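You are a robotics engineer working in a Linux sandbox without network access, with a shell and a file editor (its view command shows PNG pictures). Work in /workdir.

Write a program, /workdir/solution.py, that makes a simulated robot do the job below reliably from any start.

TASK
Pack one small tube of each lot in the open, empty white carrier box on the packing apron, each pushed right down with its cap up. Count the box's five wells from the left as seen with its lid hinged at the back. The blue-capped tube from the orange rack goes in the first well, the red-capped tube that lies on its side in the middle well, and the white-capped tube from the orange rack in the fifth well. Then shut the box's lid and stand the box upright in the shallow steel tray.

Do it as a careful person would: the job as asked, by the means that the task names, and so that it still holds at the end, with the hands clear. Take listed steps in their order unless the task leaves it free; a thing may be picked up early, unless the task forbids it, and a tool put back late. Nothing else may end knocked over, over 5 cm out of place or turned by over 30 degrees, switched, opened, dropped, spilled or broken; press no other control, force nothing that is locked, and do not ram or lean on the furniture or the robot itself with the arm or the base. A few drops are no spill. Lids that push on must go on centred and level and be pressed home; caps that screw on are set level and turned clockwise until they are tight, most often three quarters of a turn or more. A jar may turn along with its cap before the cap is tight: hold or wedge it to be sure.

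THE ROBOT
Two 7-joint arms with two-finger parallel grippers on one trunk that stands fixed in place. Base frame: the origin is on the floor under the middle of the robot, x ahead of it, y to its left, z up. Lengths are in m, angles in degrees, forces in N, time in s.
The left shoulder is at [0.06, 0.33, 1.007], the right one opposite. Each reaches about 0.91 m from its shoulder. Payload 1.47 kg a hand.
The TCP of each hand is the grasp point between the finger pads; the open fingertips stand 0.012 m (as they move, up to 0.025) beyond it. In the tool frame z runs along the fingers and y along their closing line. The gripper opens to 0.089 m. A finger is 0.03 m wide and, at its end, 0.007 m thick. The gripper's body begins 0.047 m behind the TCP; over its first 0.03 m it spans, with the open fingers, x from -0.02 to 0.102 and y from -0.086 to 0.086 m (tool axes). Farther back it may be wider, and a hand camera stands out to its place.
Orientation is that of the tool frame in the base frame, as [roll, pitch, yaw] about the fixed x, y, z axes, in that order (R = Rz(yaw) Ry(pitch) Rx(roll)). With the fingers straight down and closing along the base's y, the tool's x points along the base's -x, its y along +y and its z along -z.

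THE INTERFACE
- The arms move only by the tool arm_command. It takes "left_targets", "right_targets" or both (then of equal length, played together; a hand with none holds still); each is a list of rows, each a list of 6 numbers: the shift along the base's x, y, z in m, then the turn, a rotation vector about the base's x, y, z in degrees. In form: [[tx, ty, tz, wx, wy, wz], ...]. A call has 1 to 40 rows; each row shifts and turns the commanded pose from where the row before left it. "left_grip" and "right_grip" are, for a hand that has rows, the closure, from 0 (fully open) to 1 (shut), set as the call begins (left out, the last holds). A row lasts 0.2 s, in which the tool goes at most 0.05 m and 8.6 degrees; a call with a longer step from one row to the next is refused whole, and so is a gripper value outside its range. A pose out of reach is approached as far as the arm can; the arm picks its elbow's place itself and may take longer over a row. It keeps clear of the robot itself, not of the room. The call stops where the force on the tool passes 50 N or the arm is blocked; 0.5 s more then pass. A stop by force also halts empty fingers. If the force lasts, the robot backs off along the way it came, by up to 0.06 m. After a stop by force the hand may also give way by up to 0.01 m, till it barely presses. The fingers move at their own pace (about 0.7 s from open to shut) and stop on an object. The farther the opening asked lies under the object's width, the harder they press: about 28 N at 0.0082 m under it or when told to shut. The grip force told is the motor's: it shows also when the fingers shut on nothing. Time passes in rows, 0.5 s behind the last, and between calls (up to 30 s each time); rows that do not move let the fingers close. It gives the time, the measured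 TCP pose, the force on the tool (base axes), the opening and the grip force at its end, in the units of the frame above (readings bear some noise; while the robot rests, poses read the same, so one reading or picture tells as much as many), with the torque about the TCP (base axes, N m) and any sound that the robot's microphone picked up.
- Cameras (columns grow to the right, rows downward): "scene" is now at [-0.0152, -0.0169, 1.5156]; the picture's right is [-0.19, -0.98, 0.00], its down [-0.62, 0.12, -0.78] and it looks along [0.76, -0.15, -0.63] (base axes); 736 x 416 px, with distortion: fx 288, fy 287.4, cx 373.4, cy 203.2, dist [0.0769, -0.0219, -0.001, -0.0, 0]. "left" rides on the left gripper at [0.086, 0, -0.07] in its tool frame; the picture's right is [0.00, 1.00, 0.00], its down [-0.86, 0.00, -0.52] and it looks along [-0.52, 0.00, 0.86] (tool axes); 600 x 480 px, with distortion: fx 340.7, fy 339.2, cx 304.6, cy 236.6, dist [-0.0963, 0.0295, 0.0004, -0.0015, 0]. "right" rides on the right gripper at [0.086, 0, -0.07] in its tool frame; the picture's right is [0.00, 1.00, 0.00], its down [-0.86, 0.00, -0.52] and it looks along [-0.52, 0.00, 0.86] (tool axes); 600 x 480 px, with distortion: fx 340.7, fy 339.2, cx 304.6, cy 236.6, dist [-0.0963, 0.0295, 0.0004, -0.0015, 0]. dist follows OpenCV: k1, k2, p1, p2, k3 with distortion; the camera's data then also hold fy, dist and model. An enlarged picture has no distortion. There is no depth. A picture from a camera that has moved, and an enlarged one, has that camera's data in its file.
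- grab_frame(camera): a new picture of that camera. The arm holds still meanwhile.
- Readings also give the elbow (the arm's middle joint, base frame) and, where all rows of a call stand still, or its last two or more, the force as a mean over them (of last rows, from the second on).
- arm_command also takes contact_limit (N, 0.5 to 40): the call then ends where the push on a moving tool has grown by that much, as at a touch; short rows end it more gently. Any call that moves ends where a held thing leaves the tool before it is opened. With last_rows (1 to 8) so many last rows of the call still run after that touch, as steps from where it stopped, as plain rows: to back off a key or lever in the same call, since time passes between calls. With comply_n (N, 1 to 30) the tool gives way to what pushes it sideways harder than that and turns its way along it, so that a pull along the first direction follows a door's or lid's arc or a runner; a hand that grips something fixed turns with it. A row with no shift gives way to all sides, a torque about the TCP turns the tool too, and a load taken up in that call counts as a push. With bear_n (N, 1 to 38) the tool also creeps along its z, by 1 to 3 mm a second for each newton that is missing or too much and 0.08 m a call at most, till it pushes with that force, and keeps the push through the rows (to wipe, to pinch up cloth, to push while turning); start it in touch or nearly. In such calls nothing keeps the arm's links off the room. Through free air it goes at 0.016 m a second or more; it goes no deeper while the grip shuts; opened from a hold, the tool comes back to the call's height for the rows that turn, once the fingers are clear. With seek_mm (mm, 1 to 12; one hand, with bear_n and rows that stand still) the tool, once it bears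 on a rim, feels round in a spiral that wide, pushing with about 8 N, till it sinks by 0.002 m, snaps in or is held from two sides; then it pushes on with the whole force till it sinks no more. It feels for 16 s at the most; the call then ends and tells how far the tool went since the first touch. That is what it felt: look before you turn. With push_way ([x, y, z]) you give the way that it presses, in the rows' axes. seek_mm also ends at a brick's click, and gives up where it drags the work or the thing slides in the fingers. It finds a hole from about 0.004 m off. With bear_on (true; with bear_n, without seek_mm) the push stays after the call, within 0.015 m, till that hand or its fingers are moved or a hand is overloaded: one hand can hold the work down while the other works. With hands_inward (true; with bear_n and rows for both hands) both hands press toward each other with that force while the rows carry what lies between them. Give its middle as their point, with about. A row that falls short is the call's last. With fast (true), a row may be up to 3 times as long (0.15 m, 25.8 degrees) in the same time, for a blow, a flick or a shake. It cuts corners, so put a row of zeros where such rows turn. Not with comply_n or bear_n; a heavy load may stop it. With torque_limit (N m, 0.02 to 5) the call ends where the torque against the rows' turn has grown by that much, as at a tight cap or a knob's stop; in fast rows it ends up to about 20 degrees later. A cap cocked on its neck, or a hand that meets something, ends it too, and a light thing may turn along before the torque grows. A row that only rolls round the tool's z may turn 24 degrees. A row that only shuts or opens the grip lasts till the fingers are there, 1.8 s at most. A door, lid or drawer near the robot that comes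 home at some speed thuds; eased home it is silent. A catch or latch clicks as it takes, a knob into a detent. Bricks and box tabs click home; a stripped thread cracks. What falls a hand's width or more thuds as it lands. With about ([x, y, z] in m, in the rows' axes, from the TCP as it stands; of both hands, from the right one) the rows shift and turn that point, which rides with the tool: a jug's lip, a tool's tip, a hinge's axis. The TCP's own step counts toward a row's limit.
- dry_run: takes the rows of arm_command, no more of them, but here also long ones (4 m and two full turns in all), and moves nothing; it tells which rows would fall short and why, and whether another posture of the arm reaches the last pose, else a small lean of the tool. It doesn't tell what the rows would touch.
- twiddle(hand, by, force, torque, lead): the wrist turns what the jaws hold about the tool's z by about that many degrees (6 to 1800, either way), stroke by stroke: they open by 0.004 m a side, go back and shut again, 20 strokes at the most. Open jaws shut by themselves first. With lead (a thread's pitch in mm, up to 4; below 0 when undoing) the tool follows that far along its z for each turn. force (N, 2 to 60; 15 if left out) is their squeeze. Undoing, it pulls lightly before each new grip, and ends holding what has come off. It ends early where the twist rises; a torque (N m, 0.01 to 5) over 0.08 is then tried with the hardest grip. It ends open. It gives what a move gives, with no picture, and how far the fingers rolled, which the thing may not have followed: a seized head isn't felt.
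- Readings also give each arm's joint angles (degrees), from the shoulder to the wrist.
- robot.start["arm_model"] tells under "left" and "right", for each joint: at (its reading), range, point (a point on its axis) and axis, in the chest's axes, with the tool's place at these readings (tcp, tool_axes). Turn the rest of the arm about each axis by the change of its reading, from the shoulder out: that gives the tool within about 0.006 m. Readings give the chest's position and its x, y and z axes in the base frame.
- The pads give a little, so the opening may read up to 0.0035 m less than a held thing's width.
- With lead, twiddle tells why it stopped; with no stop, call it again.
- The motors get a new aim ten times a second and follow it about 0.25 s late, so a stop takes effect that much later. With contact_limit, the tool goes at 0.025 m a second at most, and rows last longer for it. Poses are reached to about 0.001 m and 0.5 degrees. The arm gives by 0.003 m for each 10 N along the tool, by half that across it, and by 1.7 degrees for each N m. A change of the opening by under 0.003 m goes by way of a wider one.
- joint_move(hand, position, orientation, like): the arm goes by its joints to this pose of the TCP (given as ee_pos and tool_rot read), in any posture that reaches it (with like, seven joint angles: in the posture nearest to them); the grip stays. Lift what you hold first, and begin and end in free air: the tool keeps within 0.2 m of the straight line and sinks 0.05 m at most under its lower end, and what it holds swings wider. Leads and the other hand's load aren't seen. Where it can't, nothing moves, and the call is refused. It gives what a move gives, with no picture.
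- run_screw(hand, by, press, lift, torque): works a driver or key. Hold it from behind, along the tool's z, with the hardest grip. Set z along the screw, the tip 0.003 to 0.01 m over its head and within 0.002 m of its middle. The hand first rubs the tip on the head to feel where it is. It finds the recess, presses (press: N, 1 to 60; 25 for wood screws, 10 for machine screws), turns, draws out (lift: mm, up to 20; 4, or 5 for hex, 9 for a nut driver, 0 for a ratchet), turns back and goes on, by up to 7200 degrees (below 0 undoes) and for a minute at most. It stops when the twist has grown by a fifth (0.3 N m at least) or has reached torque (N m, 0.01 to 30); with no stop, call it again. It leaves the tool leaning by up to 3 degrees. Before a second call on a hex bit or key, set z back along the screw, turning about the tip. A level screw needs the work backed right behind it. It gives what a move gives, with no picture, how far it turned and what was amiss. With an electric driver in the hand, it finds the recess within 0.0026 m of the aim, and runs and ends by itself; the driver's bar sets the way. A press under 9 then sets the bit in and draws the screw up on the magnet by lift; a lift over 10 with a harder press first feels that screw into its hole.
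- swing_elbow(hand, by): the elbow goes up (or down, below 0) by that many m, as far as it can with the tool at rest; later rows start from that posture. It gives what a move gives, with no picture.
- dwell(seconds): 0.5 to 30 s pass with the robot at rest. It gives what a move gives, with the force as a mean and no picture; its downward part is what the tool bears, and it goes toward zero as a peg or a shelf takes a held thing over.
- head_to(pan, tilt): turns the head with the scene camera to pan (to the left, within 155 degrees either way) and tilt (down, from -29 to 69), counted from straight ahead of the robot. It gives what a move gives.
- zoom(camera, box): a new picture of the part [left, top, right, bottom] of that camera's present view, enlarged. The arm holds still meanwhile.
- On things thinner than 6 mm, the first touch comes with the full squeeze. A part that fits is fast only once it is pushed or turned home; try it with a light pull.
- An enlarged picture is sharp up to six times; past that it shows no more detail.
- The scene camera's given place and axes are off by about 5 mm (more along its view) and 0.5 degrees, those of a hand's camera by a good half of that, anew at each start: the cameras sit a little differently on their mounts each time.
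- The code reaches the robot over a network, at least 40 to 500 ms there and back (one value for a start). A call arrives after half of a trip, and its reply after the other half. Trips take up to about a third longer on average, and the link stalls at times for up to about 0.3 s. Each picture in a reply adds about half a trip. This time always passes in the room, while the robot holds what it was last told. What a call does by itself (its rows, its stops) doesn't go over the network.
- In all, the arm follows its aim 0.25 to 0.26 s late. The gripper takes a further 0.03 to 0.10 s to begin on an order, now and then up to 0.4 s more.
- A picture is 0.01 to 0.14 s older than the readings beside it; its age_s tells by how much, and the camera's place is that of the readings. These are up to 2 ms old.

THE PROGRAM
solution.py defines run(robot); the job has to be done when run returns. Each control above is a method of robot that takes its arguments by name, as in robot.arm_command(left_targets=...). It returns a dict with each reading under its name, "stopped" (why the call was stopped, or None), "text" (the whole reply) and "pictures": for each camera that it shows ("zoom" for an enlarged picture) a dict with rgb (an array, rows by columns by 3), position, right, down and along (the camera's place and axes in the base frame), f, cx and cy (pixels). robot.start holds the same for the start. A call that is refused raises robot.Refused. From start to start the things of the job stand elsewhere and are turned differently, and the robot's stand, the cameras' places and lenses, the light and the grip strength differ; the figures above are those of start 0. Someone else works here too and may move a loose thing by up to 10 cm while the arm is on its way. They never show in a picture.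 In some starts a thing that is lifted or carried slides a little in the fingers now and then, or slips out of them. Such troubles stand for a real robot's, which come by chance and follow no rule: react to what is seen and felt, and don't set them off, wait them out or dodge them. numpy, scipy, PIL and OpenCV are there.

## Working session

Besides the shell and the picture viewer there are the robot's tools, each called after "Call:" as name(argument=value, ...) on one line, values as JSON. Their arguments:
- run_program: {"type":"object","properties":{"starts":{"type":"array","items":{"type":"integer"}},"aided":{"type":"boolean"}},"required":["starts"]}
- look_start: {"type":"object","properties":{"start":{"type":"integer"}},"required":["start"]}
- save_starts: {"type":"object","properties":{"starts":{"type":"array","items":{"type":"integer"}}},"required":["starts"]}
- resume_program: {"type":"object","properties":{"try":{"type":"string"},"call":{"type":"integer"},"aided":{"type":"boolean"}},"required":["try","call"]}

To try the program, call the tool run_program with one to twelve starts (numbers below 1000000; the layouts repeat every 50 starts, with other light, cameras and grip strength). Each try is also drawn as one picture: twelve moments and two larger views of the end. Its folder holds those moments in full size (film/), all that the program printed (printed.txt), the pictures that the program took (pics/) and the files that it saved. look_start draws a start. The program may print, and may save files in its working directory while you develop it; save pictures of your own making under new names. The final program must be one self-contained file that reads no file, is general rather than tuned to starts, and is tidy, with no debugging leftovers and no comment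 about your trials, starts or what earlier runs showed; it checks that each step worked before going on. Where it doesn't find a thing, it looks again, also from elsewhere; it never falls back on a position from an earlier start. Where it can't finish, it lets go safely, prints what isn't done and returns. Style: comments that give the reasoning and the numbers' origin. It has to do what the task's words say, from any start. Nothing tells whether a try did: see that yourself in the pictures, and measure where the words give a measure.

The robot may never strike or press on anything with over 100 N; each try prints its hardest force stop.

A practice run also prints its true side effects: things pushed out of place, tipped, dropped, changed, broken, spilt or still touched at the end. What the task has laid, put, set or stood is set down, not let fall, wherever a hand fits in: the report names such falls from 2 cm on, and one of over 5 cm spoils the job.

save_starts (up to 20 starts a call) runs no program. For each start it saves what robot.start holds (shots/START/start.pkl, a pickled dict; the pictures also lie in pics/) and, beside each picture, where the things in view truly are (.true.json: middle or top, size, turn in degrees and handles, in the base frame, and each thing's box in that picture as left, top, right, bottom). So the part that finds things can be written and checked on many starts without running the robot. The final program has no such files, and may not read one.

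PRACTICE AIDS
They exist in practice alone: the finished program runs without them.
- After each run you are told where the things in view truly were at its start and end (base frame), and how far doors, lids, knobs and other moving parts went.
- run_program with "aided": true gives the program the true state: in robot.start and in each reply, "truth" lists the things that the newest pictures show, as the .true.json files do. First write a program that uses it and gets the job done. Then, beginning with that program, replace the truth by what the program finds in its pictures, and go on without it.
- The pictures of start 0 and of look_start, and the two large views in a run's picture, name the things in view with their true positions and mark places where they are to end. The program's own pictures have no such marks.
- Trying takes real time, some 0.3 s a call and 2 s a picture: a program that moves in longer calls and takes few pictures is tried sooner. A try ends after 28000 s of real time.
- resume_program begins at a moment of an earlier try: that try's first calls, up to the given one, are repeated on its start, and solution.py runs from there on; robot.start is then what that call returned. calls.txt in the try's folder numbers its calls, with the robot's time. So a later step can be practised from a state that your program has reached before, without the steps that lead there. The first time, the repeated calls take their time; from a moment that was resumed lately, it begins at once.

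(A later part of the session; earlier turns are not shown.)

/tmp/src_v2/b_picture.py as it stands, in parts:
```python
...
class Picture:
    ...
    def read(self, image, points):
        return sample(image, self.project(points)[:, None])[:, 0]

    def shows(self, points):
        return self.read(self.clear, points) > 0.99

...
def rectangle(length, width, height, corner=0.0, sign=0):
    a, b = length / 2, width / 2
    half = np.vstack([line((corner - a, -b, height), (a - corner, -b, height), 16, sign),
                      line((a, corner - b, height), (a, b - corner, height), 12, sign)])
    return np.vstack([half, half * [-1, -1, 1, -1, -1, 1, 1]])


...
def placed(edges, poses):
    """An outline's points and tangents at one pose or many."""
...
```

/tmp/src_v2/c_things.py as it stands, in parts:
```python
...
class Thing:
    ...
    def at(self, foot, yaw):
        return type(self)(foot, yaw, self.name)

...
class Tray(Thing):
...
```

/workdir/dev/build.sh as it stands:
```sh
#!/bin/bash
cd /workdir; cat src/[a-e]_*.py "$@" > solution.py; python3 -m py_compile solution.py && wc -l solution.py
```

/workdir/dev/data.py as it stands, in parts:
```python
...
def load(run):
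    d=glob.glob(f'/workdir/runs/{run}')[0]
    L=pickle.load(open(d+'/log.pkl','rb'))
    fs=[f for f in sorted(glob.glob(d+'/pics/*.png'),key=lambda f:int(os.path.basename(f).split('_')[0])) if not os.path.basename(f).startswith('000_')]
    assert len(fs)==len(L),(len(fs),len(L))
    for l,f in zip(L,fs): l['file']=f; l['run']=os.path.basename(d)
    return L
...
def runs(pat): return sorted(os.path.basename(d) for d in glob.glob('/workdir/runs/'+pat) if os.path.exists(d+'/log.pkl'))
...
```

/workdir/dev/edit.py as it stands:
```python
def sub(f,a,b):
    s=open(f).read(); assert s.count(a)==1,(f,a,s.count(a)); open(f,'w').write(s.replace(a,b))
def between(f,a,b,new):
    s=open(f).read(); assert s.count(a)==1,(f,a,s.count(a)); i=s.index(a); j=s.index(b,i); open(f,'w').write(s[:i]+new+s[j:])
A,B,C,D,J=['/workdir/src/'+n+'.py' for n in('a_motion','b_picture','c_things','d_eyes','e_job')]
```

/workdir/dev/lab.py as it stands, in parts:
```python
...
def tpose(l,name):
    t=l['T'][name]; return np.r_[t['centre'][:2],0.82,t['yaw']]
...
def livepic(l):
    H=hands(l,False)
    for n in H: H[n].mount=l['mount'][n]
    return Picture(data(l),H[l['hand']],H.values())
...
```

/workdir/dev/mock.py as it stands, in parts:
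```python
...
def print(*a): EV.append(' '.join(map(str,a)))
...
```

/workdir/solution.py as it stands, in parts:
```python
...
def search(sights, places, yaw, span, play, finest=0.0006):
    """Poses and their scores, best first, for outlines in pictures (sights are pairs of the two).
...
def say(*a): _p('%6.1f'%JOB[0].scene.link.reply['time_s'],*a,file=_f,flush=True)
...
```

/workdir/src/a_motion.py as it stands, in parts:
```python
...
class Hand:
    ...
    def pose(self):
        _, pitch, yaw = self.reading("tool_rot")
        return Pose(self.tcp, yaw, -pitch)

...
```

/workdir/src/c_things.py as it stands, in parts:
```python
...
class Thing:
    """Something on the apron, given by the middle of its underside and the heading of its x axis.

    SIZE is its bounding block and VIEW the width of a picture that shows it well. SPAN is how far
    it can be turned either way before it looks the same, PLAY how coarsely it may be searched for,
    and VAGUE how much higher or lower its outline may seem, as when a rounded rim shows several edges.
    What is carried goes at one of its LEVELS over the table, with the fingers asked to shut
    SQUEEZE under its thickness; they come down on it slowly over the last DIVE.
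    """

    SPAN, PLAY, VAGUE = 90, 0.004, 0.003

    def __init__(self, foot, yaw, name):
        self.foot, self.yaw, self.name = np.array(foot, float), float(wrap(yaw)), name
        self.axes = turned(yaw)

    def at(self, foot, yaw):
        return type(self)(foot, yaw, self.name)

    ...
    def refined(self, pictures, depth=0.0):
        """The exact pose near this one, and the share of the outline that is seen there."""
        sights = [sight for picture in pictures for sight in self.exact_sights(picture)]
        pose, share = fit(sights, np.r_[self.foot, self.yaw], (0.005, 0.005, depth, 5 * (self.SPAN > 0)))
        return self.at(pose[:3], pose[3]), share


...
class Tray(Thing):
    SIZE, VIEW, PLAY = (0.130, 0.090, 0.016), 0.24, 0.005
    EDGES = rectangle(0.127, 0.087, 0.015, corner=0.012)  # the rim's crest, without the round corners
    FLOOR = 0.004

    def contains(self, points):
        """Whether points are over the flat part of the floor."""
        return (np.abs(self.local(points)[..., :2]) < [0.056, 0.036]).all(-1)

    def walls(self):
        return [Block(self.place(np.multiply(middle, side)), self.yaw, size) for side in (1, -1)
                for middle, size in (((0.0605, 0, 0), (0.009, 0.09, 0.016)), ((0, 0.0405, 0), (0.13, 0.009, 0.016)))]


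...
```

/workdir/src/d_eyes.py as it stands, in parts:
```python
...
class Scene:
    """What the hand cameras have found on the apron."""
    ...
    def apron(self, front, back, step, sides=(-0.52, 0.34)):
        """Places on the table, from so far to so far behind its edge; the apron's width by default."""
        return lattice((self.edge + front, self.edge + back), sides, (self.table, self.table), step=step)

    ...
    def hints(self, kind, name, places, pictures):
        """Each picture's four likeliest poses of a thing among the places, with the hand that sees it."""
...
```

```bash
cd /workdir; cat > /tmp/t4.py <<'EOF'
exec(open('/workdir/dev/lab.py').read()); exec(open('/workdir/src/d_eyes.py').read())
def R(d,h,s): return rectangle(0.13-2*d,0.09-2*d,h,corner=max(0.006,0.0135-d),sign=s)
M=dict(N=[R(.0015,.015,0)],E=[R(0,.015,0),R(.002,.015,0),R(.007,.005,0)])
Tray.EDGES=np.vstack(M[sys.argv[1]]); out=[]; t0=time.time()
for r in runs('03[4-9]*')+runs('04*'):
    try: L=load(r)
    except AssertionError: continue
    s=Scene(None,[]); s.edge=next(l['T']['red-capped old-lot tube']['centre'][0] for l in L if 'red-capped old-lot tube' in l['T'])-0.19
    for l in L[:2]:
        T=tpose(L[1],'steel tray'); p=livepic(l); vis=p.shows(placed(Tray.EDGES,T)[0]).mean()
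        if vis<0.4: continue
        h=s.hints(Tray,'tray',s.apron(0.01,0.255,0.0075),[p]); e=[1000*np.linalg.norm(t.foot[:2]-T[:2]) for _,t in h]
        k=int(np.argmin(e)) if e else -1
        out.append(f'{r[9:]}{l["hand"][0]}:{vis:.1f}/{k}/{min(e+[99]):.0f}')
print(sys.argv[1],time.time()-t0,*out)
EOF
export OMP_NUM_THREADS=1; python3 /tmp/t4.py N > /tmp/1.txt & python3 /tmp/t4.py E > /tmp/2.txt; wait; cat /tmp/1.txt /tmp/2.txt
```

```text
N 4.127186298370361 21l:1.0/0/6 21r:1.0/0/7 32r:1.0/0/0 19r:0.7/0/6 6r:1.0/0/4 116r:0.7/0/6 167l:0.8/0/8 167r:0.8/0/3 70l:1.0/0/8 70r:1.0/0/2 72r:1.0/0/6 74r:1.0/0/5 76r:1.0/0/4 78r:1.0/0/6 81r:1.0/0/7 83l:0.6/0/17 83r:0.6/0/10 85l:0.9/0/4 85r:0.8/0/4 89l:1.0/0/9 89r:1.0/0/8
E 8.634435415267944 21l:1.0/0/6 21r:1.0/0/7 32r:1.0/0/0 19r:0.7/0/6 6r:1.0/0/4 116r:0.7/0/6 167l:0.8/0/3 167r:0.8/0/3 70l:1.0/0/9 70r:1.0/0/2 72r:1.0/0/6 74r:1.0/0/5 76r:1.0/0/6 78l:0.4/0/15 78r:1.0/0/6 81r:1.0/0/7 83l:0.6/0/10 83r:0.6/0/10 85l:0.9/0/4 85r:0.8/0/4 89l:1.0/0/9 89r:1.0/0/4
```

```bash
cd /workdir; python3 - <<'EOF'
exec(open('/workdir/dev/edit.py').read())
sub(C,'''    and VAGUE how much higher or lower its outline may seem, as when a rounded rim shows several edges.
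''','''    VAGUE how much higher or lower its outline may seem, and SHOWN how much of it shows at one time.
''')
sub(C,"SPAN, PLAY, VAGUE = 90, 0.004, 0.003","SPAN, PLAY, VAGUE, SHOWN = 90, 0.004, 0.003, 1.0")
sub(C,"        return self.at(pose[:3], pose[3]), share\n","        return self.at(pose[:3], pose[3]), share / self.SHOWN\n")
sub(C,'''    SIZE, VIEW, PLAY = (0.130, 0.090, 0.016), 0.24, 0.005
    EDGES = rectangle(0.127, 0.087, 0.015, corner=0.012)  # the rim's crest, without the round corners
''','''    SIZE, VIEW, PLAY, SHOWN = (0.130, 0.090, 0.016), 0.24, 0.005, 0.65
    # Both edges of the rim and the glint at the wall's foot, without the round corners. Any one
    # alone could be taken for another, and which of them show depends on the light.
    EDGES = np.vstack([rectangle(0.130, 0.090, 0.015, corner=0.0135), rectangle(0.126, 0.086, 0.015, corner=0.0115),
                       rectangle(0.116, 0.076, 0.005, corner=0.0065)])
''')
EOF
dev/build.sh dev/hook.py; awk 'length>120' src/*.py
```

```text
1817 solution.py
```

Call:
run_program(starts=[83,89,137,128,203,209,212,215], aided=true)

```text
start 83: the program ran to its end; ended at 526 s after 274 calls; force stops 0; side effects: none; picture: runs/042_start83/film.png
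truly, at the start (base frame, m): small tube middle [0.757, -0.186, 0.846], turned -90.0 degrees; first well of the carrier box in dial pocket 4 top [0.688, 0.057, 0.822], turned 113.0 degrees; racked small tube middle [0.757, -0.108, 0.846], turned -90.0 degrees; last well of the carrier box in dial pocket 4 top [0.664, 0.113, 0.822], turned 113.0 degrees; red-capped old-lot tube middle [0.653, 0.003, 0.826], turned 0.0 degrees; middle well of the carrier box in dial pocket 4 top [0.676, 0.085, 0.822], turned 113.0 degrees; box lid middle [0.66, 0.078, 0.883], turned to 120.0 degrees (shut 0.0, open 115.0); carrier box middle [0.676, 0.085, 0.845], turned 113.0 degrees; steel tray middle [0.54, -0.05, 0.828], turned 23.0 degrees
truly, at the end (base frame, m): small tube middle [0.565, -0.039, 0.849], turned -163.0 degrees; first well of the carrier box in dial pocket 4 top [0.566, -0.038, 0.826], turned -157.0 degrees; racked small tube middle [0.511, -0.062, 0.849], turned -178.0 degrees; last well of the carrier box in dial pocket 4 top [0.511, -0.062, 0.826], turned -157.0 degrees; red-capped old-lot tube middle [0.539, -0.051, 0.849], turned -85.0 degrees; middle well of the carrier box in dial pocket 4 top [0.538, -0.05, 0.826], turned -157.0 degrees; box lid middle [0.537, -0.048, 0.875], turned to 0.0 degrees (shut 0.0, open 115.0); carrier box middle [0.538, -0.05, 0.849], turned -157.0 degrees; steel tray middle [0.54, -0.05, 0.828], turned 23.0 degrees; print button middle [0.763, -0.565, 0.9], slid to -0.0 (shut 0.0, open 0.004); index button middle [0.795, 0.463, 0.895], slid to -0.0 (shut 0.0, open 0.004); check button middle [0.795, 0.399, 0.895], slid to -0.0 (shut 0.0, open 0.004); reset button middle [0.795, 0.527, 0.895], slid to -0.0 (shut 0.0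, open 0.004); emergency stop button middle [0.8, 0.591, 0.916], slid to 0.0 (shut 0.0, open 0.007); label printer middle [0.801, -0.535, 0.857], turned -90.0 degrees; printer lid middle [0.841, -0.535, 0.902], turned to -0.0 degrees (shut 0.0, open 105.0)
truly, parts that move: box lid turns from 0 (shut) to 115 (open) degrees: 120 at the start, -0 to 120.3 on the way, 0 at the end; check button slides from 0 (shut) to 4 (open) mm: -0 at the start, -0 to -0 on the way, -0 at the end; top drawer slides from 0 (shut) to 340 (open) mm: 0 at the start, 0 to 0 on the way, 0 at the end; check scale tare button slides from 0 (shut) to 2 (open) mm: -0 at the start, -0 to -0 on the way, -0 at the end; print button slides from 0 (shut) to 4 (open) mm: -0 at the start, -0 to -0 on the way, -0 at the end; printer lid turns from 0 (shut) to 105 (open) degrees: -0 at the start, -0 to -0 on the way, -0 at the end; box lid turns from 0 (shut) to 115 (open) degrees: 120 at the start, 120 to 120 on the way, 120 at the end; box lid turns from 0 (shut) to 115 (open) degrees: -0 at the start, -0 to -0 on the way, -0 at the end
526 Done: the three tubes are packed, and the shut box stands in the tray.

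start 89: the program ran to its end; ended at 463 s after 304 calls; force stops 0; side effects: none; picture: runs/042_start89/film.png
truly, at the start (base frame, m): small tube middle [0.807, -0.186, 0.846], turned -90.0 degrees; first well of the carrier box in dial pocket 4 top [0.764, 0.129, 0.822], turned 174.0 degrees; racked small tube middle [0.807, -0.108, 0.846], turned -90.0 degrees; last well of the carrier box in dial pocket 4 top [0.704, 0.135, 0.822], turned 174.0 degrees; red-capped old-lot tube middle [0.703, 0.003, 0.826], turned 0.0 degrees; middle well of the carrier box in dial pocket 4 top [0.734, 0.132, 0.822], turned 174.0 degrees; box lid middle [0.732, 0.115, 0.883], turned to 120.0 degrees (shut 0.0, open 115.0); carrier box middle [0.734, 0.132, 0.845], turned 174.0 degrees; steel tray middle [0.594, -0.02, 0.828], turned 93.0 degrees
truly, at the end (base frame, m): small tube middle [0.592, 0.011, 0.849], turned -99.0 degrees; first well of the carrier box in dial pocket 4 top [0.591, 0.011, 0.826], turned -87.0 degrees; racked small tube middle [0.596, -0.049, 0.849], turned -112.0 degrees; last well of the carrier box in dial pocket 4 top [0.595, -0.049, 0.826], turned -87.0 degrees; red-capped old-lot tube middle [0.593, -0.018, 0.849], turned -13.0 degrees; middle well of the carrier box in dial pocket 4 top [0.593, -0.019, 0.826], turned -87.0 degrees; box lid middle [0.591, -0.019, 0.875], turned to 0.0 degrees (shut 0.0, open 115.0); carrier box middle [0.593, -0.019, 0.849], turned -87.0 degrees; steel tray middle [0.594, -0.02, 0.828], turned 93.0 degrees; print button middle [0.813, -0.565, 0.9], slid to -0.0 (shut 0.0, open 0.004); index button middle [0.846, 0.463, 0.895], slid to -0.0 (shut 0.0, open 0.004); check button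 middle [0.846, 0.398, 0.895], slid to -0.0 (shut 0.0, open 0.004); reset button middle [0.846, 0.527, 0.895], slid to -0.0 (shut 0.0, open 0.004); emergency stop button middle [0.85, 0.591, 0.916], slid to 0.0 (shut 0.0, open 0.007); label printer middle [0.851, -0.535, 0.857], turned -90.0 degrees; printer lid middle [0.891, -0.535, 0.902], turned to -0.0 degrees (shut 0.0, open 105.0)
truly, parts that move: box lid turns from 0 (shut) to 115 (open) degrees: 120 at the start, -0 to 120.6 on the way, 0 at the end; print button slides from 0 (shut) to 4 (open) mm: -0 at the start, -0 to -0 on the way, -0 at the end; printer lid turns from 0 (shut) to 105 (open) degrees: -0 at the start, -0 to -0 on the way, -0 at the end; box lid turns from 0 (shut) to 115 (open) degrees: 120 at the start, 120 to 120 on the way, 120 at the end; check button slides from 0 (shut) to 4 (open) mm: -0 at the start, -0 to -0 on the way, -0 at the end; top drawer slides from 0 (shut) to 340 (open) mm: 0 at the start, 0 to 0 on the way, 0 at the end; index button slides from 0 (shut) to 4 (open) mm: -0 at the start, -0 to -0 on the way, -0 at the end; box lid turns from 0 (shut) to 115 (open) degrees: -0 at the start, -0 to -0 on the way, -0 at the end
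463 Done: the three tubes are packed, and the shut box stands in the tray.

start 137: the program ran to its end; ended at 592 s after 436 calls; force stops 0; side effects: none; picture: runs/042_start137/film.png
truly, at the start (base frame, m): small tube middle [0.707, -0.236, 0.846], turned -90.0 degrees; racked small tube middle [0.707, -0.158, 0.846], turned -90.0 degrees; last well of the carrier box in dial pocket 4 top [0.556, 0.097, 0.822], turned 175.0 degrees; red-capped old-lot tube middle [0.603, -0.047, 0.826], turned 0.0 degrees; box lid middle [0.584, 0.077, 0.883], turned to 120.0 degrees (shut 0.0, open 115.0); carrier box middle [0.586, 0.094, 0.845], turned 175.0 degrees; steel tray middle [0.493, -0.077, 0.828], turned 109.0 degrees; check button middle [0.746, 0.348, 0.895], slid to -0.0 (shut 0.0, open 0.004); print button middle [0.713, -0.615, 0.9], slid to -0.0 (shut 0.0, open 0.004); top drawer middle [0.542, 0.09, 0.655], slid to 0.0 (shut 0.0, open 0.34)
truly, at the end (base frame, m): small tube middle [0.482, -0.047, 0.849], turned 93.0 degrees; first well of the carrier box in dial pocket 4 top [0.481, -0.048, 0.826], turned -71.0 degrees; racked small tube middle [0.501, -0.104, 0.849], turned -95.0 degrees; last well of the carrier box in dial pocket 4 top [0.501, -0.104, 0.826], turned -71.0 degrees; red-capped old-lot tube middle [0.49, -0.075, 0.849], turned 5.0 degrees; middle well of the carrier box in dial pocket 4 top [0.491, -0.076, 0.826], turned -71.0 degrees; box lid middle [0.489, -0.077, 0.875], turned to 0.0 degrees (shut 0.0, open 115.0); carrier box middle [0.491, -0.076, 0.849], turned -71.0 degrees; steel tray middle [0.493, -0.077, 0.828], turned 109.0 degrees; reset button middle [0.746, 0.477, 0.895], slid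 to -0.0 (shut 0.0, open 0.004); index button middle [0.746, 0.413, 0.895], slid to -0.0 (shut 0.0, open 0.004); emergency stop button middle [0.75, 0.541, 0.916], slid to 0.0 (shut 0.0, open 0.007); print button middle [0.713, -0.615, 0.9], slid to -0.0 (shut 0.0, open 0.004); check button middle [0.746, 0.348, 0.895], slid to -0.0 (shut 0.0, open 0.004); label printer middle [0.751, -0.585, 0.857], turned -90.0 degrees; printer lid middle [0.791, -0.585, 0.902], turned to -0.0 degrees (shut 0.0, open 105.0)
truly, parts that move: box lid turns from 0 (shut) to 115 (open) degrees: 120 at the start, -0 to 120.5 on the way, 0 at the end; check button slides from 0 (shut) to 4 (open) mm: -0 at the start, -0 to -0 on the way, -0 at the end; print button slides from 0 (shut) to 4 (open) mm: -0 at the start, -0 to -0 on the way, -0 at the end; top drawer slides from 0 (shut) to 340 (open) mm: 0 at the start, 0 to 0 on the way, 0 at the end; check scale tare button slides from 0 (shut) to 2 (open) mm: -0 at the start, -0 to -0 on the way, -0 at the end; index button slides from 0 (shut) to 4 (open) mm: -0 at the start, -0 to -0 on the way, -0 at the end; gauge needle turns from 0 (shut) to 270 (open) degrees: 162 at the start, 162 to 162 on the way, 162 at the end; printer lid turns from 0 (shut) to 105 (open) degrees: -0 at the start, -0 to -0 on the way, -0 at the end
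143 Trouble: the right hand lost what it held
144 Trouble: the left arm was stopped: stopped in row 1 (right hand): the held thing left the tool; the commanded 
592 Done: the three tubes are packed, and the shut box stands in the tray.

start 128: the program ran to its end; ended at 569 s after 308 calls; force stops 0; side effects: none; picture: runs/042_start128/film.png
truly, at the start (base frame, m): small tube middle [0.707, -0.186, 0.846], turned -90.0 degrees; first well of the carrier box in dial pocket 4 top [0.609, 0.136, 0.822], turned -62.0 degrees; racked small tube middle [0.707, -0.108, 0.846], turned -90.0 degrees; last well of the carrier box in dial pocket 4 top [0.637, 0.083, 0.822], turned -62.0 degrees; red-capped old-lot tube middle [0.603, 0.003, 0.826], turned 0.0 degrees; middle well of the carrier box in dial pocket 4 top [0.623, 0.11, 0.822], turned -62.0 degrees; box lid middle [0.638, 0.118, 0.883], turned to 120.0 degrees (shut 0.0, open 115.0); carrier box middle [0.623, 0.11, 0.845], turned -62.0 degrees; steel tray middle [0.528, -0.213, 0.828], turned -53.0 degrees; print button middle [0.713, -0.565, 0.9], slid to -0.0 (shut 0.0, open 0.004); reject bin middle [0.665, -0.86, 0.855], turned -94.0 degrees; label printer cord middle [0.745, -0.673, 0.831]; label printer middle [0.751, -0.535, 0.857], turned -90.0 degrees; label printer plug middle [0.802, -0.728, 0.872], turned -90.0 degrees; printer lid middle [0.791, -0.535, 0.902], turned to -0.0 degrees (shut 0.0, open 105.0); shipping carton left flap middle [0.662, -0.969, 0.904], turned to 7.0 degrees (shut -90.0, open 60.0)
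truly, at the end (base frame, m): small tube middle [0.512, -0.188, 0.849], turned -71.0 degrees; first well of the carrier box in dial pocket 4 top [0.511, -0.189, 0.826], turned -54.0 degrees; racked small tube middle [0.547, -0.237, 0.849], turned -67.0 degrees; last well of the carrier box in dial pocket 4 top [0.547, -0.237, 0.826], turned -54.0 degrees; red-capped old-lot tube middle [0.529, -0.213, 0.849], turned 21.0 degrees; middle well of the carrier box in dial pocket 4 top [0.529, -0.213, 0.826], turned -54.0 degrees; box lid middle [0.527, -0.214, 0.875], turned to 0.0 degrees (shut 0.0, open 115.0); carrier box middle [0.529, -0.213, 0.849], turned -54.0 degrees; steel tray middle [0.528, -0.213, 0.828], turned -53.0 degrees; print button middle [0.713, -0.565, 0.9], slid to -0.0 (shut 0.0, open 0.004); index button middle [0.746, 0.463, 0.895], slid to -0.0 (shut 0.0, open 0.004); check button middle [0.746, 0.398, 0.895], slid to -0.0 (shut 0.0, open 0.004); reset button middle [0.746, 0.527, 0.895], slid to -0.0 (shut 0.0, open 0.004); emergency stop button middle [0.75, 0.591, 0.916], slid to 0.0 (shut 0.0, open 0.007); label printer middle [0.751, -0.535, 0.857], turned -90.0 degrees; printer lid middle [0.791, -0.535, 0.902], turned to -0.0 degrees (shut 0.0, open 105.0)
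truly, parts that move: box lid turns from 0 (shut) to 115 (open) degrees: 120 at the start, -0 to 121.5 on the way, 0 at the end; print button slides from 0 (shut) to 4 (open) mm: -0 at the start, -0 to -0 on the way, -0 at the end; printer lid turns from 0 (shut) to 105 (open) degrees: -0 at the start, -0 to -0 on the way, -0 at the end; shipping carton left flap turns from -90 (shut) to 60 (open) degrees: 7 at the start, 7 to 7 on the way, 7 at the end; check scale tare button slides from 0 (shut) to 2 (open) mm: -0 at the start, -0 to -0 on the way, -0 at the end; top drawer slides from 0 (shut) to 340 (open) mm: 0 at the start, 0 to 0 on the way, 0 at the end; check button slides from 0 (shut) to 4 (open) mm: -0 at the start, -0 to -0 on the way, -0 at the end; box lid turns from 0 (shut) to 115 (open) degrees: 120 at the start, 120 to 120 on the way, 120 at the end
568 Done: the three tubes are packed, and the shut box stands in the tray.

start 203: the program ran to its end; ended at 415 s after 274 calls; force stops 0; side effects: none; picture: runs/042_start203/film.png
truly, at the start (base frame, m): small tube middle [0.807, -0.136, 0.846], turned -90.0 degrees; first well of the carrier box in dial pocket 4 top [0.696, 0.186, 0.822], turned 7.0 degrees; racked small tube middle [0.807, -0.058, 0.846], turned -90.0 degrees; last well of the carrier box in dial pocket 4 top [0.756, 0.194, 0.822], turned 7.0 degrees; red-capped old-lot tube middle [0.703, 0.053, 0.826], turned 0.0 degrees; middle well of the carrier box in dial pocket 4 top [0.726, 0.19, 0.822], turned 7.0 degrees; box lid middle [0.724, 0.207, 0.883], turned to 120.0 degrees (shut 0.0, open 115.0); carrier box middle [0.726, 0.19, 0.845], turned 7.0 degrees; steel tray middle [0.624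, -0.178, 0.828], turned 51.0 degrees; tube rack middle [0.82, -0.11, 0.831], turned -90.0 degrees
truly, at the end (base frame, m): small tube middle [0.644, -0.155, 0.849], turned -144.0 degrees; first well of the carrier box in dial pocket 4 top [0.644, -0.156, 0.826], turned -129.0 degrees; racked small tube middle [0.606, -0.202, 0.849], turned -151.0 degrees; last well of the carrier box in dial pocket 4 top [0.606, -0.202, 0.826], turned -129.0 degrees; red-capped old-lot tube middle [0.625, -0.179, 0.849], turned -54.0 degrees; middle well of the carrier box in dial pocket 4 top [0.625, -0.179, 0.826], turned -129.0 degrees; box lid middle [0.623, -0.178, 0.875], turned to 0.0 degrees (shut 0.0, open 115.0); carrier box middle [0.625, -0.179, 0.849], turned -129.0 degrees; steel tray middle [0.624, -0.178, 0.828], turned 51.0 degrees; check button middle [0.845, 0.449, 0.895], slid to -0.0 (shut 0.0, open 0.004); index button middle [0.845, 0.513, 0.895], slid to -0.0 (shut 0.0, open 0.004); reset button middle [0.845, 0.577, 0.895], slid to -0.0 (shut 0.0, open 0.004); label printer middle [0.851, -0.485, 0.857], turned -90.0 degrees; emergency stop button middle [0.85, 0.641, 0.916], slid to 0.0 (shut 0.0, open 0.007); printer lid middle [0.891, -0.485, 0.902], turned to -0.0 degrees (shut 0.0, open 105.0); label printer cord middle [0.846, -0.622, 0.831]
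truly, parts that move: box lid turns from 0 (shut) to 115 (open) degrees: 120 at the start, -0 to 120.2 on the way, 0 at the end; print button slides from 0 (shut) to 4 (open) mm: -0 at the start, -0 to -0 on the way, -0 at the end; printer lid turns from 0 (shut) to 105 (open) degrees: -0 at the start, -0 to -0 on the way, -0 at the end; box lid turns from 0 (shut) to 115 (open) degrees: 120 at the start, 120 to 120 on the way, 120 at the end; check button slides from 0 (shut) to 4 (open) mm: -0 at the start, -0 to -0 on the way, -0 at the end; top drawer slides from 0 (shut) to 340 (open) mm: 0 at the start, 0 to 0 on the way, 0 at the end; box lid turns from 0 (shut) to 115 (open) degrees: -0 at the start, -0 to -0 on the way, -0 at the end; feeder switch turns from 0 (shut) to 90 (open) degrees: 0 at the start, 0 to 0 on the way, 0 at the end
414 Done: the three tubes are packed, and the shut box stands in the tray.

start 209: the program ran to its end; ended at 460 s after 252 calls; force stops 0; side effects: none; picture: runs/042_start209/film.png
truly, at the start (base frame, m): small tube middle [0.757, -0.186, 0.846], turned -90.0 degrees; first well of the carrier box in dial pocket 4 top [0.657, 0.141, 0.822], turned -64.0 degrees; racked small tube middle [0.757, -0.108, 0.846], turned -90.0 degrees; last well of the carrier box in dial pocket 4 top [0.683, 0.087, 0.822], turned -64.0 degrees; red-capped old-lot tube middle [0.653, 0.003, 0.826], turned 0.0 degrees; middle well of the carrier box in dial pocket 4 top [0.67, 0.114, 0.822], turned -64.0 degrees; box lid middle [0.685, 0.121, 0.883], turned to 120.0 degrees (shut 0.0, open 115.0); carrier box middle [0.67, 0.114, 0.845], turned -64.0 degrees; steel tray middle [0.547, -0.297, 0.828],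 turned 93.0 degrees; print button middle [0.763, -0.565, 0.9], slid to -0.0 (shut 0.0, open 0.004); reject bin middle [0.715, -0.86, 0.855], turned -94.0 degrees; label printer cord middle [0.795, -0.673, 0.831]; shipping carton left flap middle [0.712, -0.969, 0.904], turned to 7.0 degrees (shut -90.0, open 60.0); label printer middle [0.801, -0.535, 0.857], turned -90.0 degrees; label printer plug middle [0.852, -0.728, 0.872], turned -90.0 degrees; printer lid middle [0.841, -0.535, 0.902], turned to -0.0 degrees (shut 0.0, open 105.0)
truly, at the end (base frame, m): small tube middle [0.547, -0.267, 0.849], turned -95.0 degrees; first well of the carrier box in dial pocket 4 top [0.546, -0.268, 0.826], turned -87.0 degrees; racked small tube middle [0.549, -0.327, 0.849], turned -109.0 degrees; last well of the carrier box in dial pocket 4 top [0.549, -0.328, 0.826], turned -87.0 degrees; red-capped old-lot tube middle [0.548, -0.297, 0.849], turned -13.0 degrees; middle well of the carrier box in dial pocket 4 top [0.547, -0.298, 0.826], turned -87.0 degrees; box lid middle [0.545, -0.298, 0.875], turned to 0.0 degrees (shut 0.0, open 115.0); carrier box middle [0.547, -0.298, 0.849], turned -87.0 degrees; steel tray middle [0.547, -0.297, 0.828], turned 93.0 degrees; print button middle [0.763, -0.565, 0.9], slid to -0.0 (shut 0.0, open 0.004); index button middle [0.796, 0.463, 0.895], slid to -0.0 (shut 0.0, open 0.004); check button middle [0.796, 0.398, 0.895], slid to -0.0 (shut 0.0, open 0.004); reset button middle [0.796, 0.527, 0.895], slid to -0.0 (shut 0.0, open 0.004); emergency stop button middle [0.8, 0.591, 0.916], slid to 0.0 (shut 0.0, open 0.007); label printer middle [0.801, -0.535, 0.857], turned -90.0 degrees; printer lid middle [0.841, -0.535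, 0.902], turned to -0.0 degrees (shut 0.0, open 105.0)
truly, parts that move: box lid turns from 0 (shut) to 115 (open) degrees: 120 at the start, -0 to 120.2 on the way, 0 at the end; print button slides from 0 (shut) to 4 (open) mm: -0 at the start, -0 to -0 on the way, -0 at the end; shipping carton left flap turns from -90 (shut) to 60 (open) degrees: 7 at the start, 7 to 7 on the way, 7 at the end; printer lid turns from 0 (shut) to 105 (open) degrees: -0 at the start, -0 to -0 on the way, -0 at the end; check button slides from 0 (shut) to 4 (open) mm: -0 at the start, -0 to -0 on the way, -0 at the end; check scale tare button slides from 0 (shut) to 2 (open) mm: -0 at the start, -0 to -0 on the way, -0 at the end; top drawer slides from 0 (shut) to 340 (open) mm: 0 at the start, 0 to 0 on the way, 0 at the end; box lid turns from 0 (shut) to 115 (open) degrees: 120 at the start, 120 to 120 on the way, 120 at the end
460 Done: the three tubes are packed, and the shut box stands in the tray.

start 212: the program ran to its end; ended at 722 s after 386 calls; force stops 0; side effects: none; picture: runs/042_start212/film.png
truly, at the start (base frame, m): small tube middle [0.757, -0.186, 0.846], turned -90.0 degrees; first well of the carrier box in dial pocket 4 top [0.689, 0.098, 0.822], turned 123.0 degrees; racked small tube middle [0.757, -0.108, 0.846], turned -90.0 degrees; last well of the carrier box in dial pocket 4 top [0.657, 0.148, 0.822], turned 123.0 degrees; red-capped old-lot tube middle [0.653, 0.003, 0.826], turned 0.0 degrees; middle well of the carrier box in dial pocket 4 top [0.673, 0.123, 0.822], turned 123.0 degrees; box lid middle [0.659, 0.114, 0.883], turned to 120.0 degrees (shut 0.0, open 115.0); carrier box middle [0.673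, 0.123, 0.845], turned 123.0 degrees; steel tray middle [0.528, 0.027, 0.828], turned 162.0 degrees; print button middle [0.763, -0.565, 0.9], slid to -0.0 (shut 0.0, open 0.004)
truly, at the end (base frame, m): small tube middle [0.557, 0.016, 0.849], turned 125.0 degrees; first well of the carrier box in dial pocket 4 top [0.557, 0.016, 0.826], turned 161.0 degrees; racked small tube middle [0.5, 0.035, 0.849], turned 143.0 degrees; last well of the carrier box in dial pocket 4 top [0.5, 0.035, 0.826], turned 161.0 degrees; red-capped old-lot tube middle [0.529, 0.026, 0.849], turned -130.0 degrees; middle well of the carrier box in dial pocket 4 top [0.529, 0.026, 0.826], turned 161.0 degrees; box lid middle [0.53, 0.028, 0.875], turned to 0.0 degrees (shut 0.0, open 115.0); carrier box middle [0.529, 0.026, 0.849], turned 161.0 degrees; steel tray middle [0.528, 0.027, 0.828], turned 162.0 degrees; print button middle [0.763, -0.565, 0.9], slid to -0.0 (shut 0.0, open 0.004); index button middle [0.796, 0.463, 0.895], slid to -0.0 (shut 0.0, open 0.004); check button middle [0.796, 0.398, 0.895], slid to -0.0 (shut 0.0, open 0.004); reset button middle [0.796, 0.527, 0.895], slid to -0.0 (shut 0.0, open 0.004); emergency stop button middle [0.8, 0.591, 0.916], slid to 0.0 (shut 0.0, open 0.007); label printer middle [0.801, -0.535, 0.857], turned -90.0 degrees; printer lid middle [0.841, -0.535, 0.902], turned to -0.0 degrees (shut 0.0, open 105.0)
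truly, parts that move: box lid turns from 0 (shut) to 115 (open) degrees: 120 at the start, -0 to 120.4 on the way, 0 at the end; print button slides from 0 (shut) to 4 (open) mm: -0 at the start, -0 to -0 on the way, -0 at the end; check button slides from 0 (shut) to 4 (open) mm: -0 at the start, -0 to -0 on the way, -0 at the end; top drawer slides from 0 (shut) to 340 (open) mm: 0 at the start, 0 to 0 on the way, 0 at the end; check scale tare button slides from 0 (shut) to 2 (open) mm: -0 at the start, -0 to -0 on the way, -0 at the end; printer lid turns from 0 (shut) to 105 (open) degrees: -0 at the start, -0 to -0 on the way, -0 at the end; box lid turns from 0 (shut) to 115 (open) degrees: 120 at the start, 120 to 120 on the way, 120 at the end; box lid turns from 0 (shut) to 115 (open) degrees: -0 at the start, -0 to -0 on the way, -0 at the end
198 Trouble: the right hand lost what it held
199 Trouble: the left arm was stopped: stopped in row 1 (right hand): the held thing left the tool; the commanded 
462 Trouble: the right hand lost what it held
722 Done: the three tubes are packed, and the shut box stands in the tray.

start 215: the program ran to its end; ended at 423 s after 298 calls; force stops 0; side effects: none; picture: runs/042_start215/film.png
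truly, at the start (base frame, m): small tube middle [0.757, -0.236, 0.846], turned -90.0 degrees; first well of the carrier box in dial pocket 4 top [0.633, 0.116, 0.822], turned -57.0 degrees; racked small tube middle [0.757, -0.158, 0.846], turned -90.0 degrees; last well of the carrier box in dial pocket 4 top [0.665, 0.066, 0.822], turned -57.0 degrees; red-capped old-lot tube middle [0.653, -0.047, 0.826], turned 0.0 degrees; middle well of the carrier box in dial pocket 4 top [0.649, 0.091, 0.822], turned -57.0 degrees; box lid middle [0.663, 0.1, 0.883], turned to 120.0 degrees (shut 0.0, open 115.0); carrier box middle [0.649, 0.091, 0.845], turned -57.0 degrees; steel tray middle [0.522, -0.303, 0.828], turned 102.0 degrees
truly, at the end (base frame, m): small tube middle [0.529, -0.332, 0.849], turned 105.0 degrees; first well of the carrier box in dial pocket 4 top [0.529, -0.332, 0.826], turned 103.0 degrees; racked small tube middle [0.516, -0.273, 0.849], turned 92.0 degrees; last well of the carrier box in dial pocket 4 top [0.516, -0.273, 0.826], turned 103.0 degrees; red-capped old-lot tube middle [0.523, -0.303, 0.849], turned 176.0 degrees; middle well of the carrier box in dial pocket 4 top [0.522, -0.302, 0.826], turned 103.0 degrees; box lid middle [0.524, -0.302, 0.875], turned to 0.0 degrees (shut 0.0, open 115.0); carrier box middle [0.522, -0.302, 0.849], turned 103.0 degrees; steel tray middle [0.522, -0.303, 0.828], turned 102.0 degrees; reset button middle [0.795, 0.477, 0.895], slid to -0.0 (shut 0.0, open 0.004); index button middle [0.795, 0.413, 0.895], slid to -0.0 (shut 0.0, open 0.004); emergency stop button middle [0.8, 0.541, 0.916], slid to 0.0 (shut 0.0, open 0.007); print button middle [0.763, -0.615, 0.9], slid to -0.0 (shut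 0.0, open 0.004); check button middle [0.795, 0.349, 0.895], slid to -0.0 (shut 0.0, open 0.004); label printer middle [0.801, -0.585, 0.857], turned -90.0 degrees; printer lid middle [0.841, -0.585, 0.902], turned to -0.0 degrees (shut 0.0, open 105.0)
truly, parts that move: box lid turns from 0 (shut) to 115 (open) degrees: 120 at the start, -0 to 120.5 on the way, 0 at the end; check button slides from 0 (shut) to 4 (open) mm: -0 at the start, -0 to -0 on the way, -0 at the end; index button slides from 0 (shut) to 4 (open) mm: -0 at the start, -0 to -0 on the way, -0 at the end; print button slides from 0 (shut) to 4 (open) mm: -0 at the start, -0 to -0 on the way, -0 at the end; printer lid turns from 0 (shut) to 105 (open) degrees: -0 at the start, -0 to -0 on the way, -0 at the end; check scale tare button slides from 0 (shut) to 2 (open) mm: -0 at the start, -0 to -0 on the way, -0 at the end; top drawer slides from 0 (shut) to 340 (open) mm: 0 at the start, 0 to 0 on the way, 0 at the end; feeder switch turns from 0 (shut) to 90 (open) degrees: 0 at the start, 0 to 0 on the way, 0 at the end
423 Done: the three tubes are packed, and the shut box stands in the tray.
```

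```bash
cd /workdir; python3 - <<'EOF'
import glob,re,numpy as np
for p in sorted(glob.glob('/workdir/runs/042*/say.txt')):
    best={}
    for l in open(p):
        m=re.search(r'#(\d+) (\S+) Tray tray .* share ([\d.]+) .*err \[\s*(\S+)\s+([-\d.]+)\s*\]',l)
        if m:
            k=int(m[1]);v=(float(m[3]),np.hypot(float(m[4]),float(m[5])),m[2])
            best[k]=max(best.get(k,v),v)
    print(p.split('/')[-2],*[f"{'S' if 'survey' in v[2] else 'M' if 'move' in v[2] else 'C'}{v[0]:.2f}/{v[1]:.0f}" for v in best.values()])
EOF
dev/build.sh; cp solution.py dev/final_v3.py; awk 'length>120' solution.py; grep -n -i "truth\|pickle\|open(\|debug\|start [0-9]\|trial" solution.py; python3 -m pyflakes solution.py 2>&1 | head; grep -n "print(" solution.py
```

```text
042_start128 S1.23/3 C1.25/0 M0.99/0 C1.17/0
042_start137 S0.55/58 S0.21/186 S0.16/124 S0.29/161 S0.36/162 S0.86/5 S0.46/198 S0.44/198 S0.35/126 S0.42/19 S0.38/126 S0.37/109 S0.25/169 S0.37/110 S0.81/0 C0.97/0 M1.04/0 C0.95/1
042_start203 S1.12/4 C1.25/0 M0.90/1 C1.19/0
042_start209 S0.88/4 C1.13/1 M0.98/0 C0.99/1
042_start212 S0.99/1 S1.04/2 S1.05/2 C1.21/0 M1.19/0 C1.20/0
042_start215 S1.16/2 C1.10/1 M1.06/0 C1.13/1
042_start83 S0.68/5 S1.05/3 C1.13/0 M1.15/1 C1.10/0
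042_start89 S1.03/5 C1.24/0 M0.93/0 C1.07/1
1756 solution.py
python3.13: No module named pyflakes
1744:        print(f"Trouble: {trouble}")
1753:            print("Done: the three tubes are packed, and the shut box stands in the tray.")
1756:    print("Not done: " + "; ".join(job.undone()) + ".")
```

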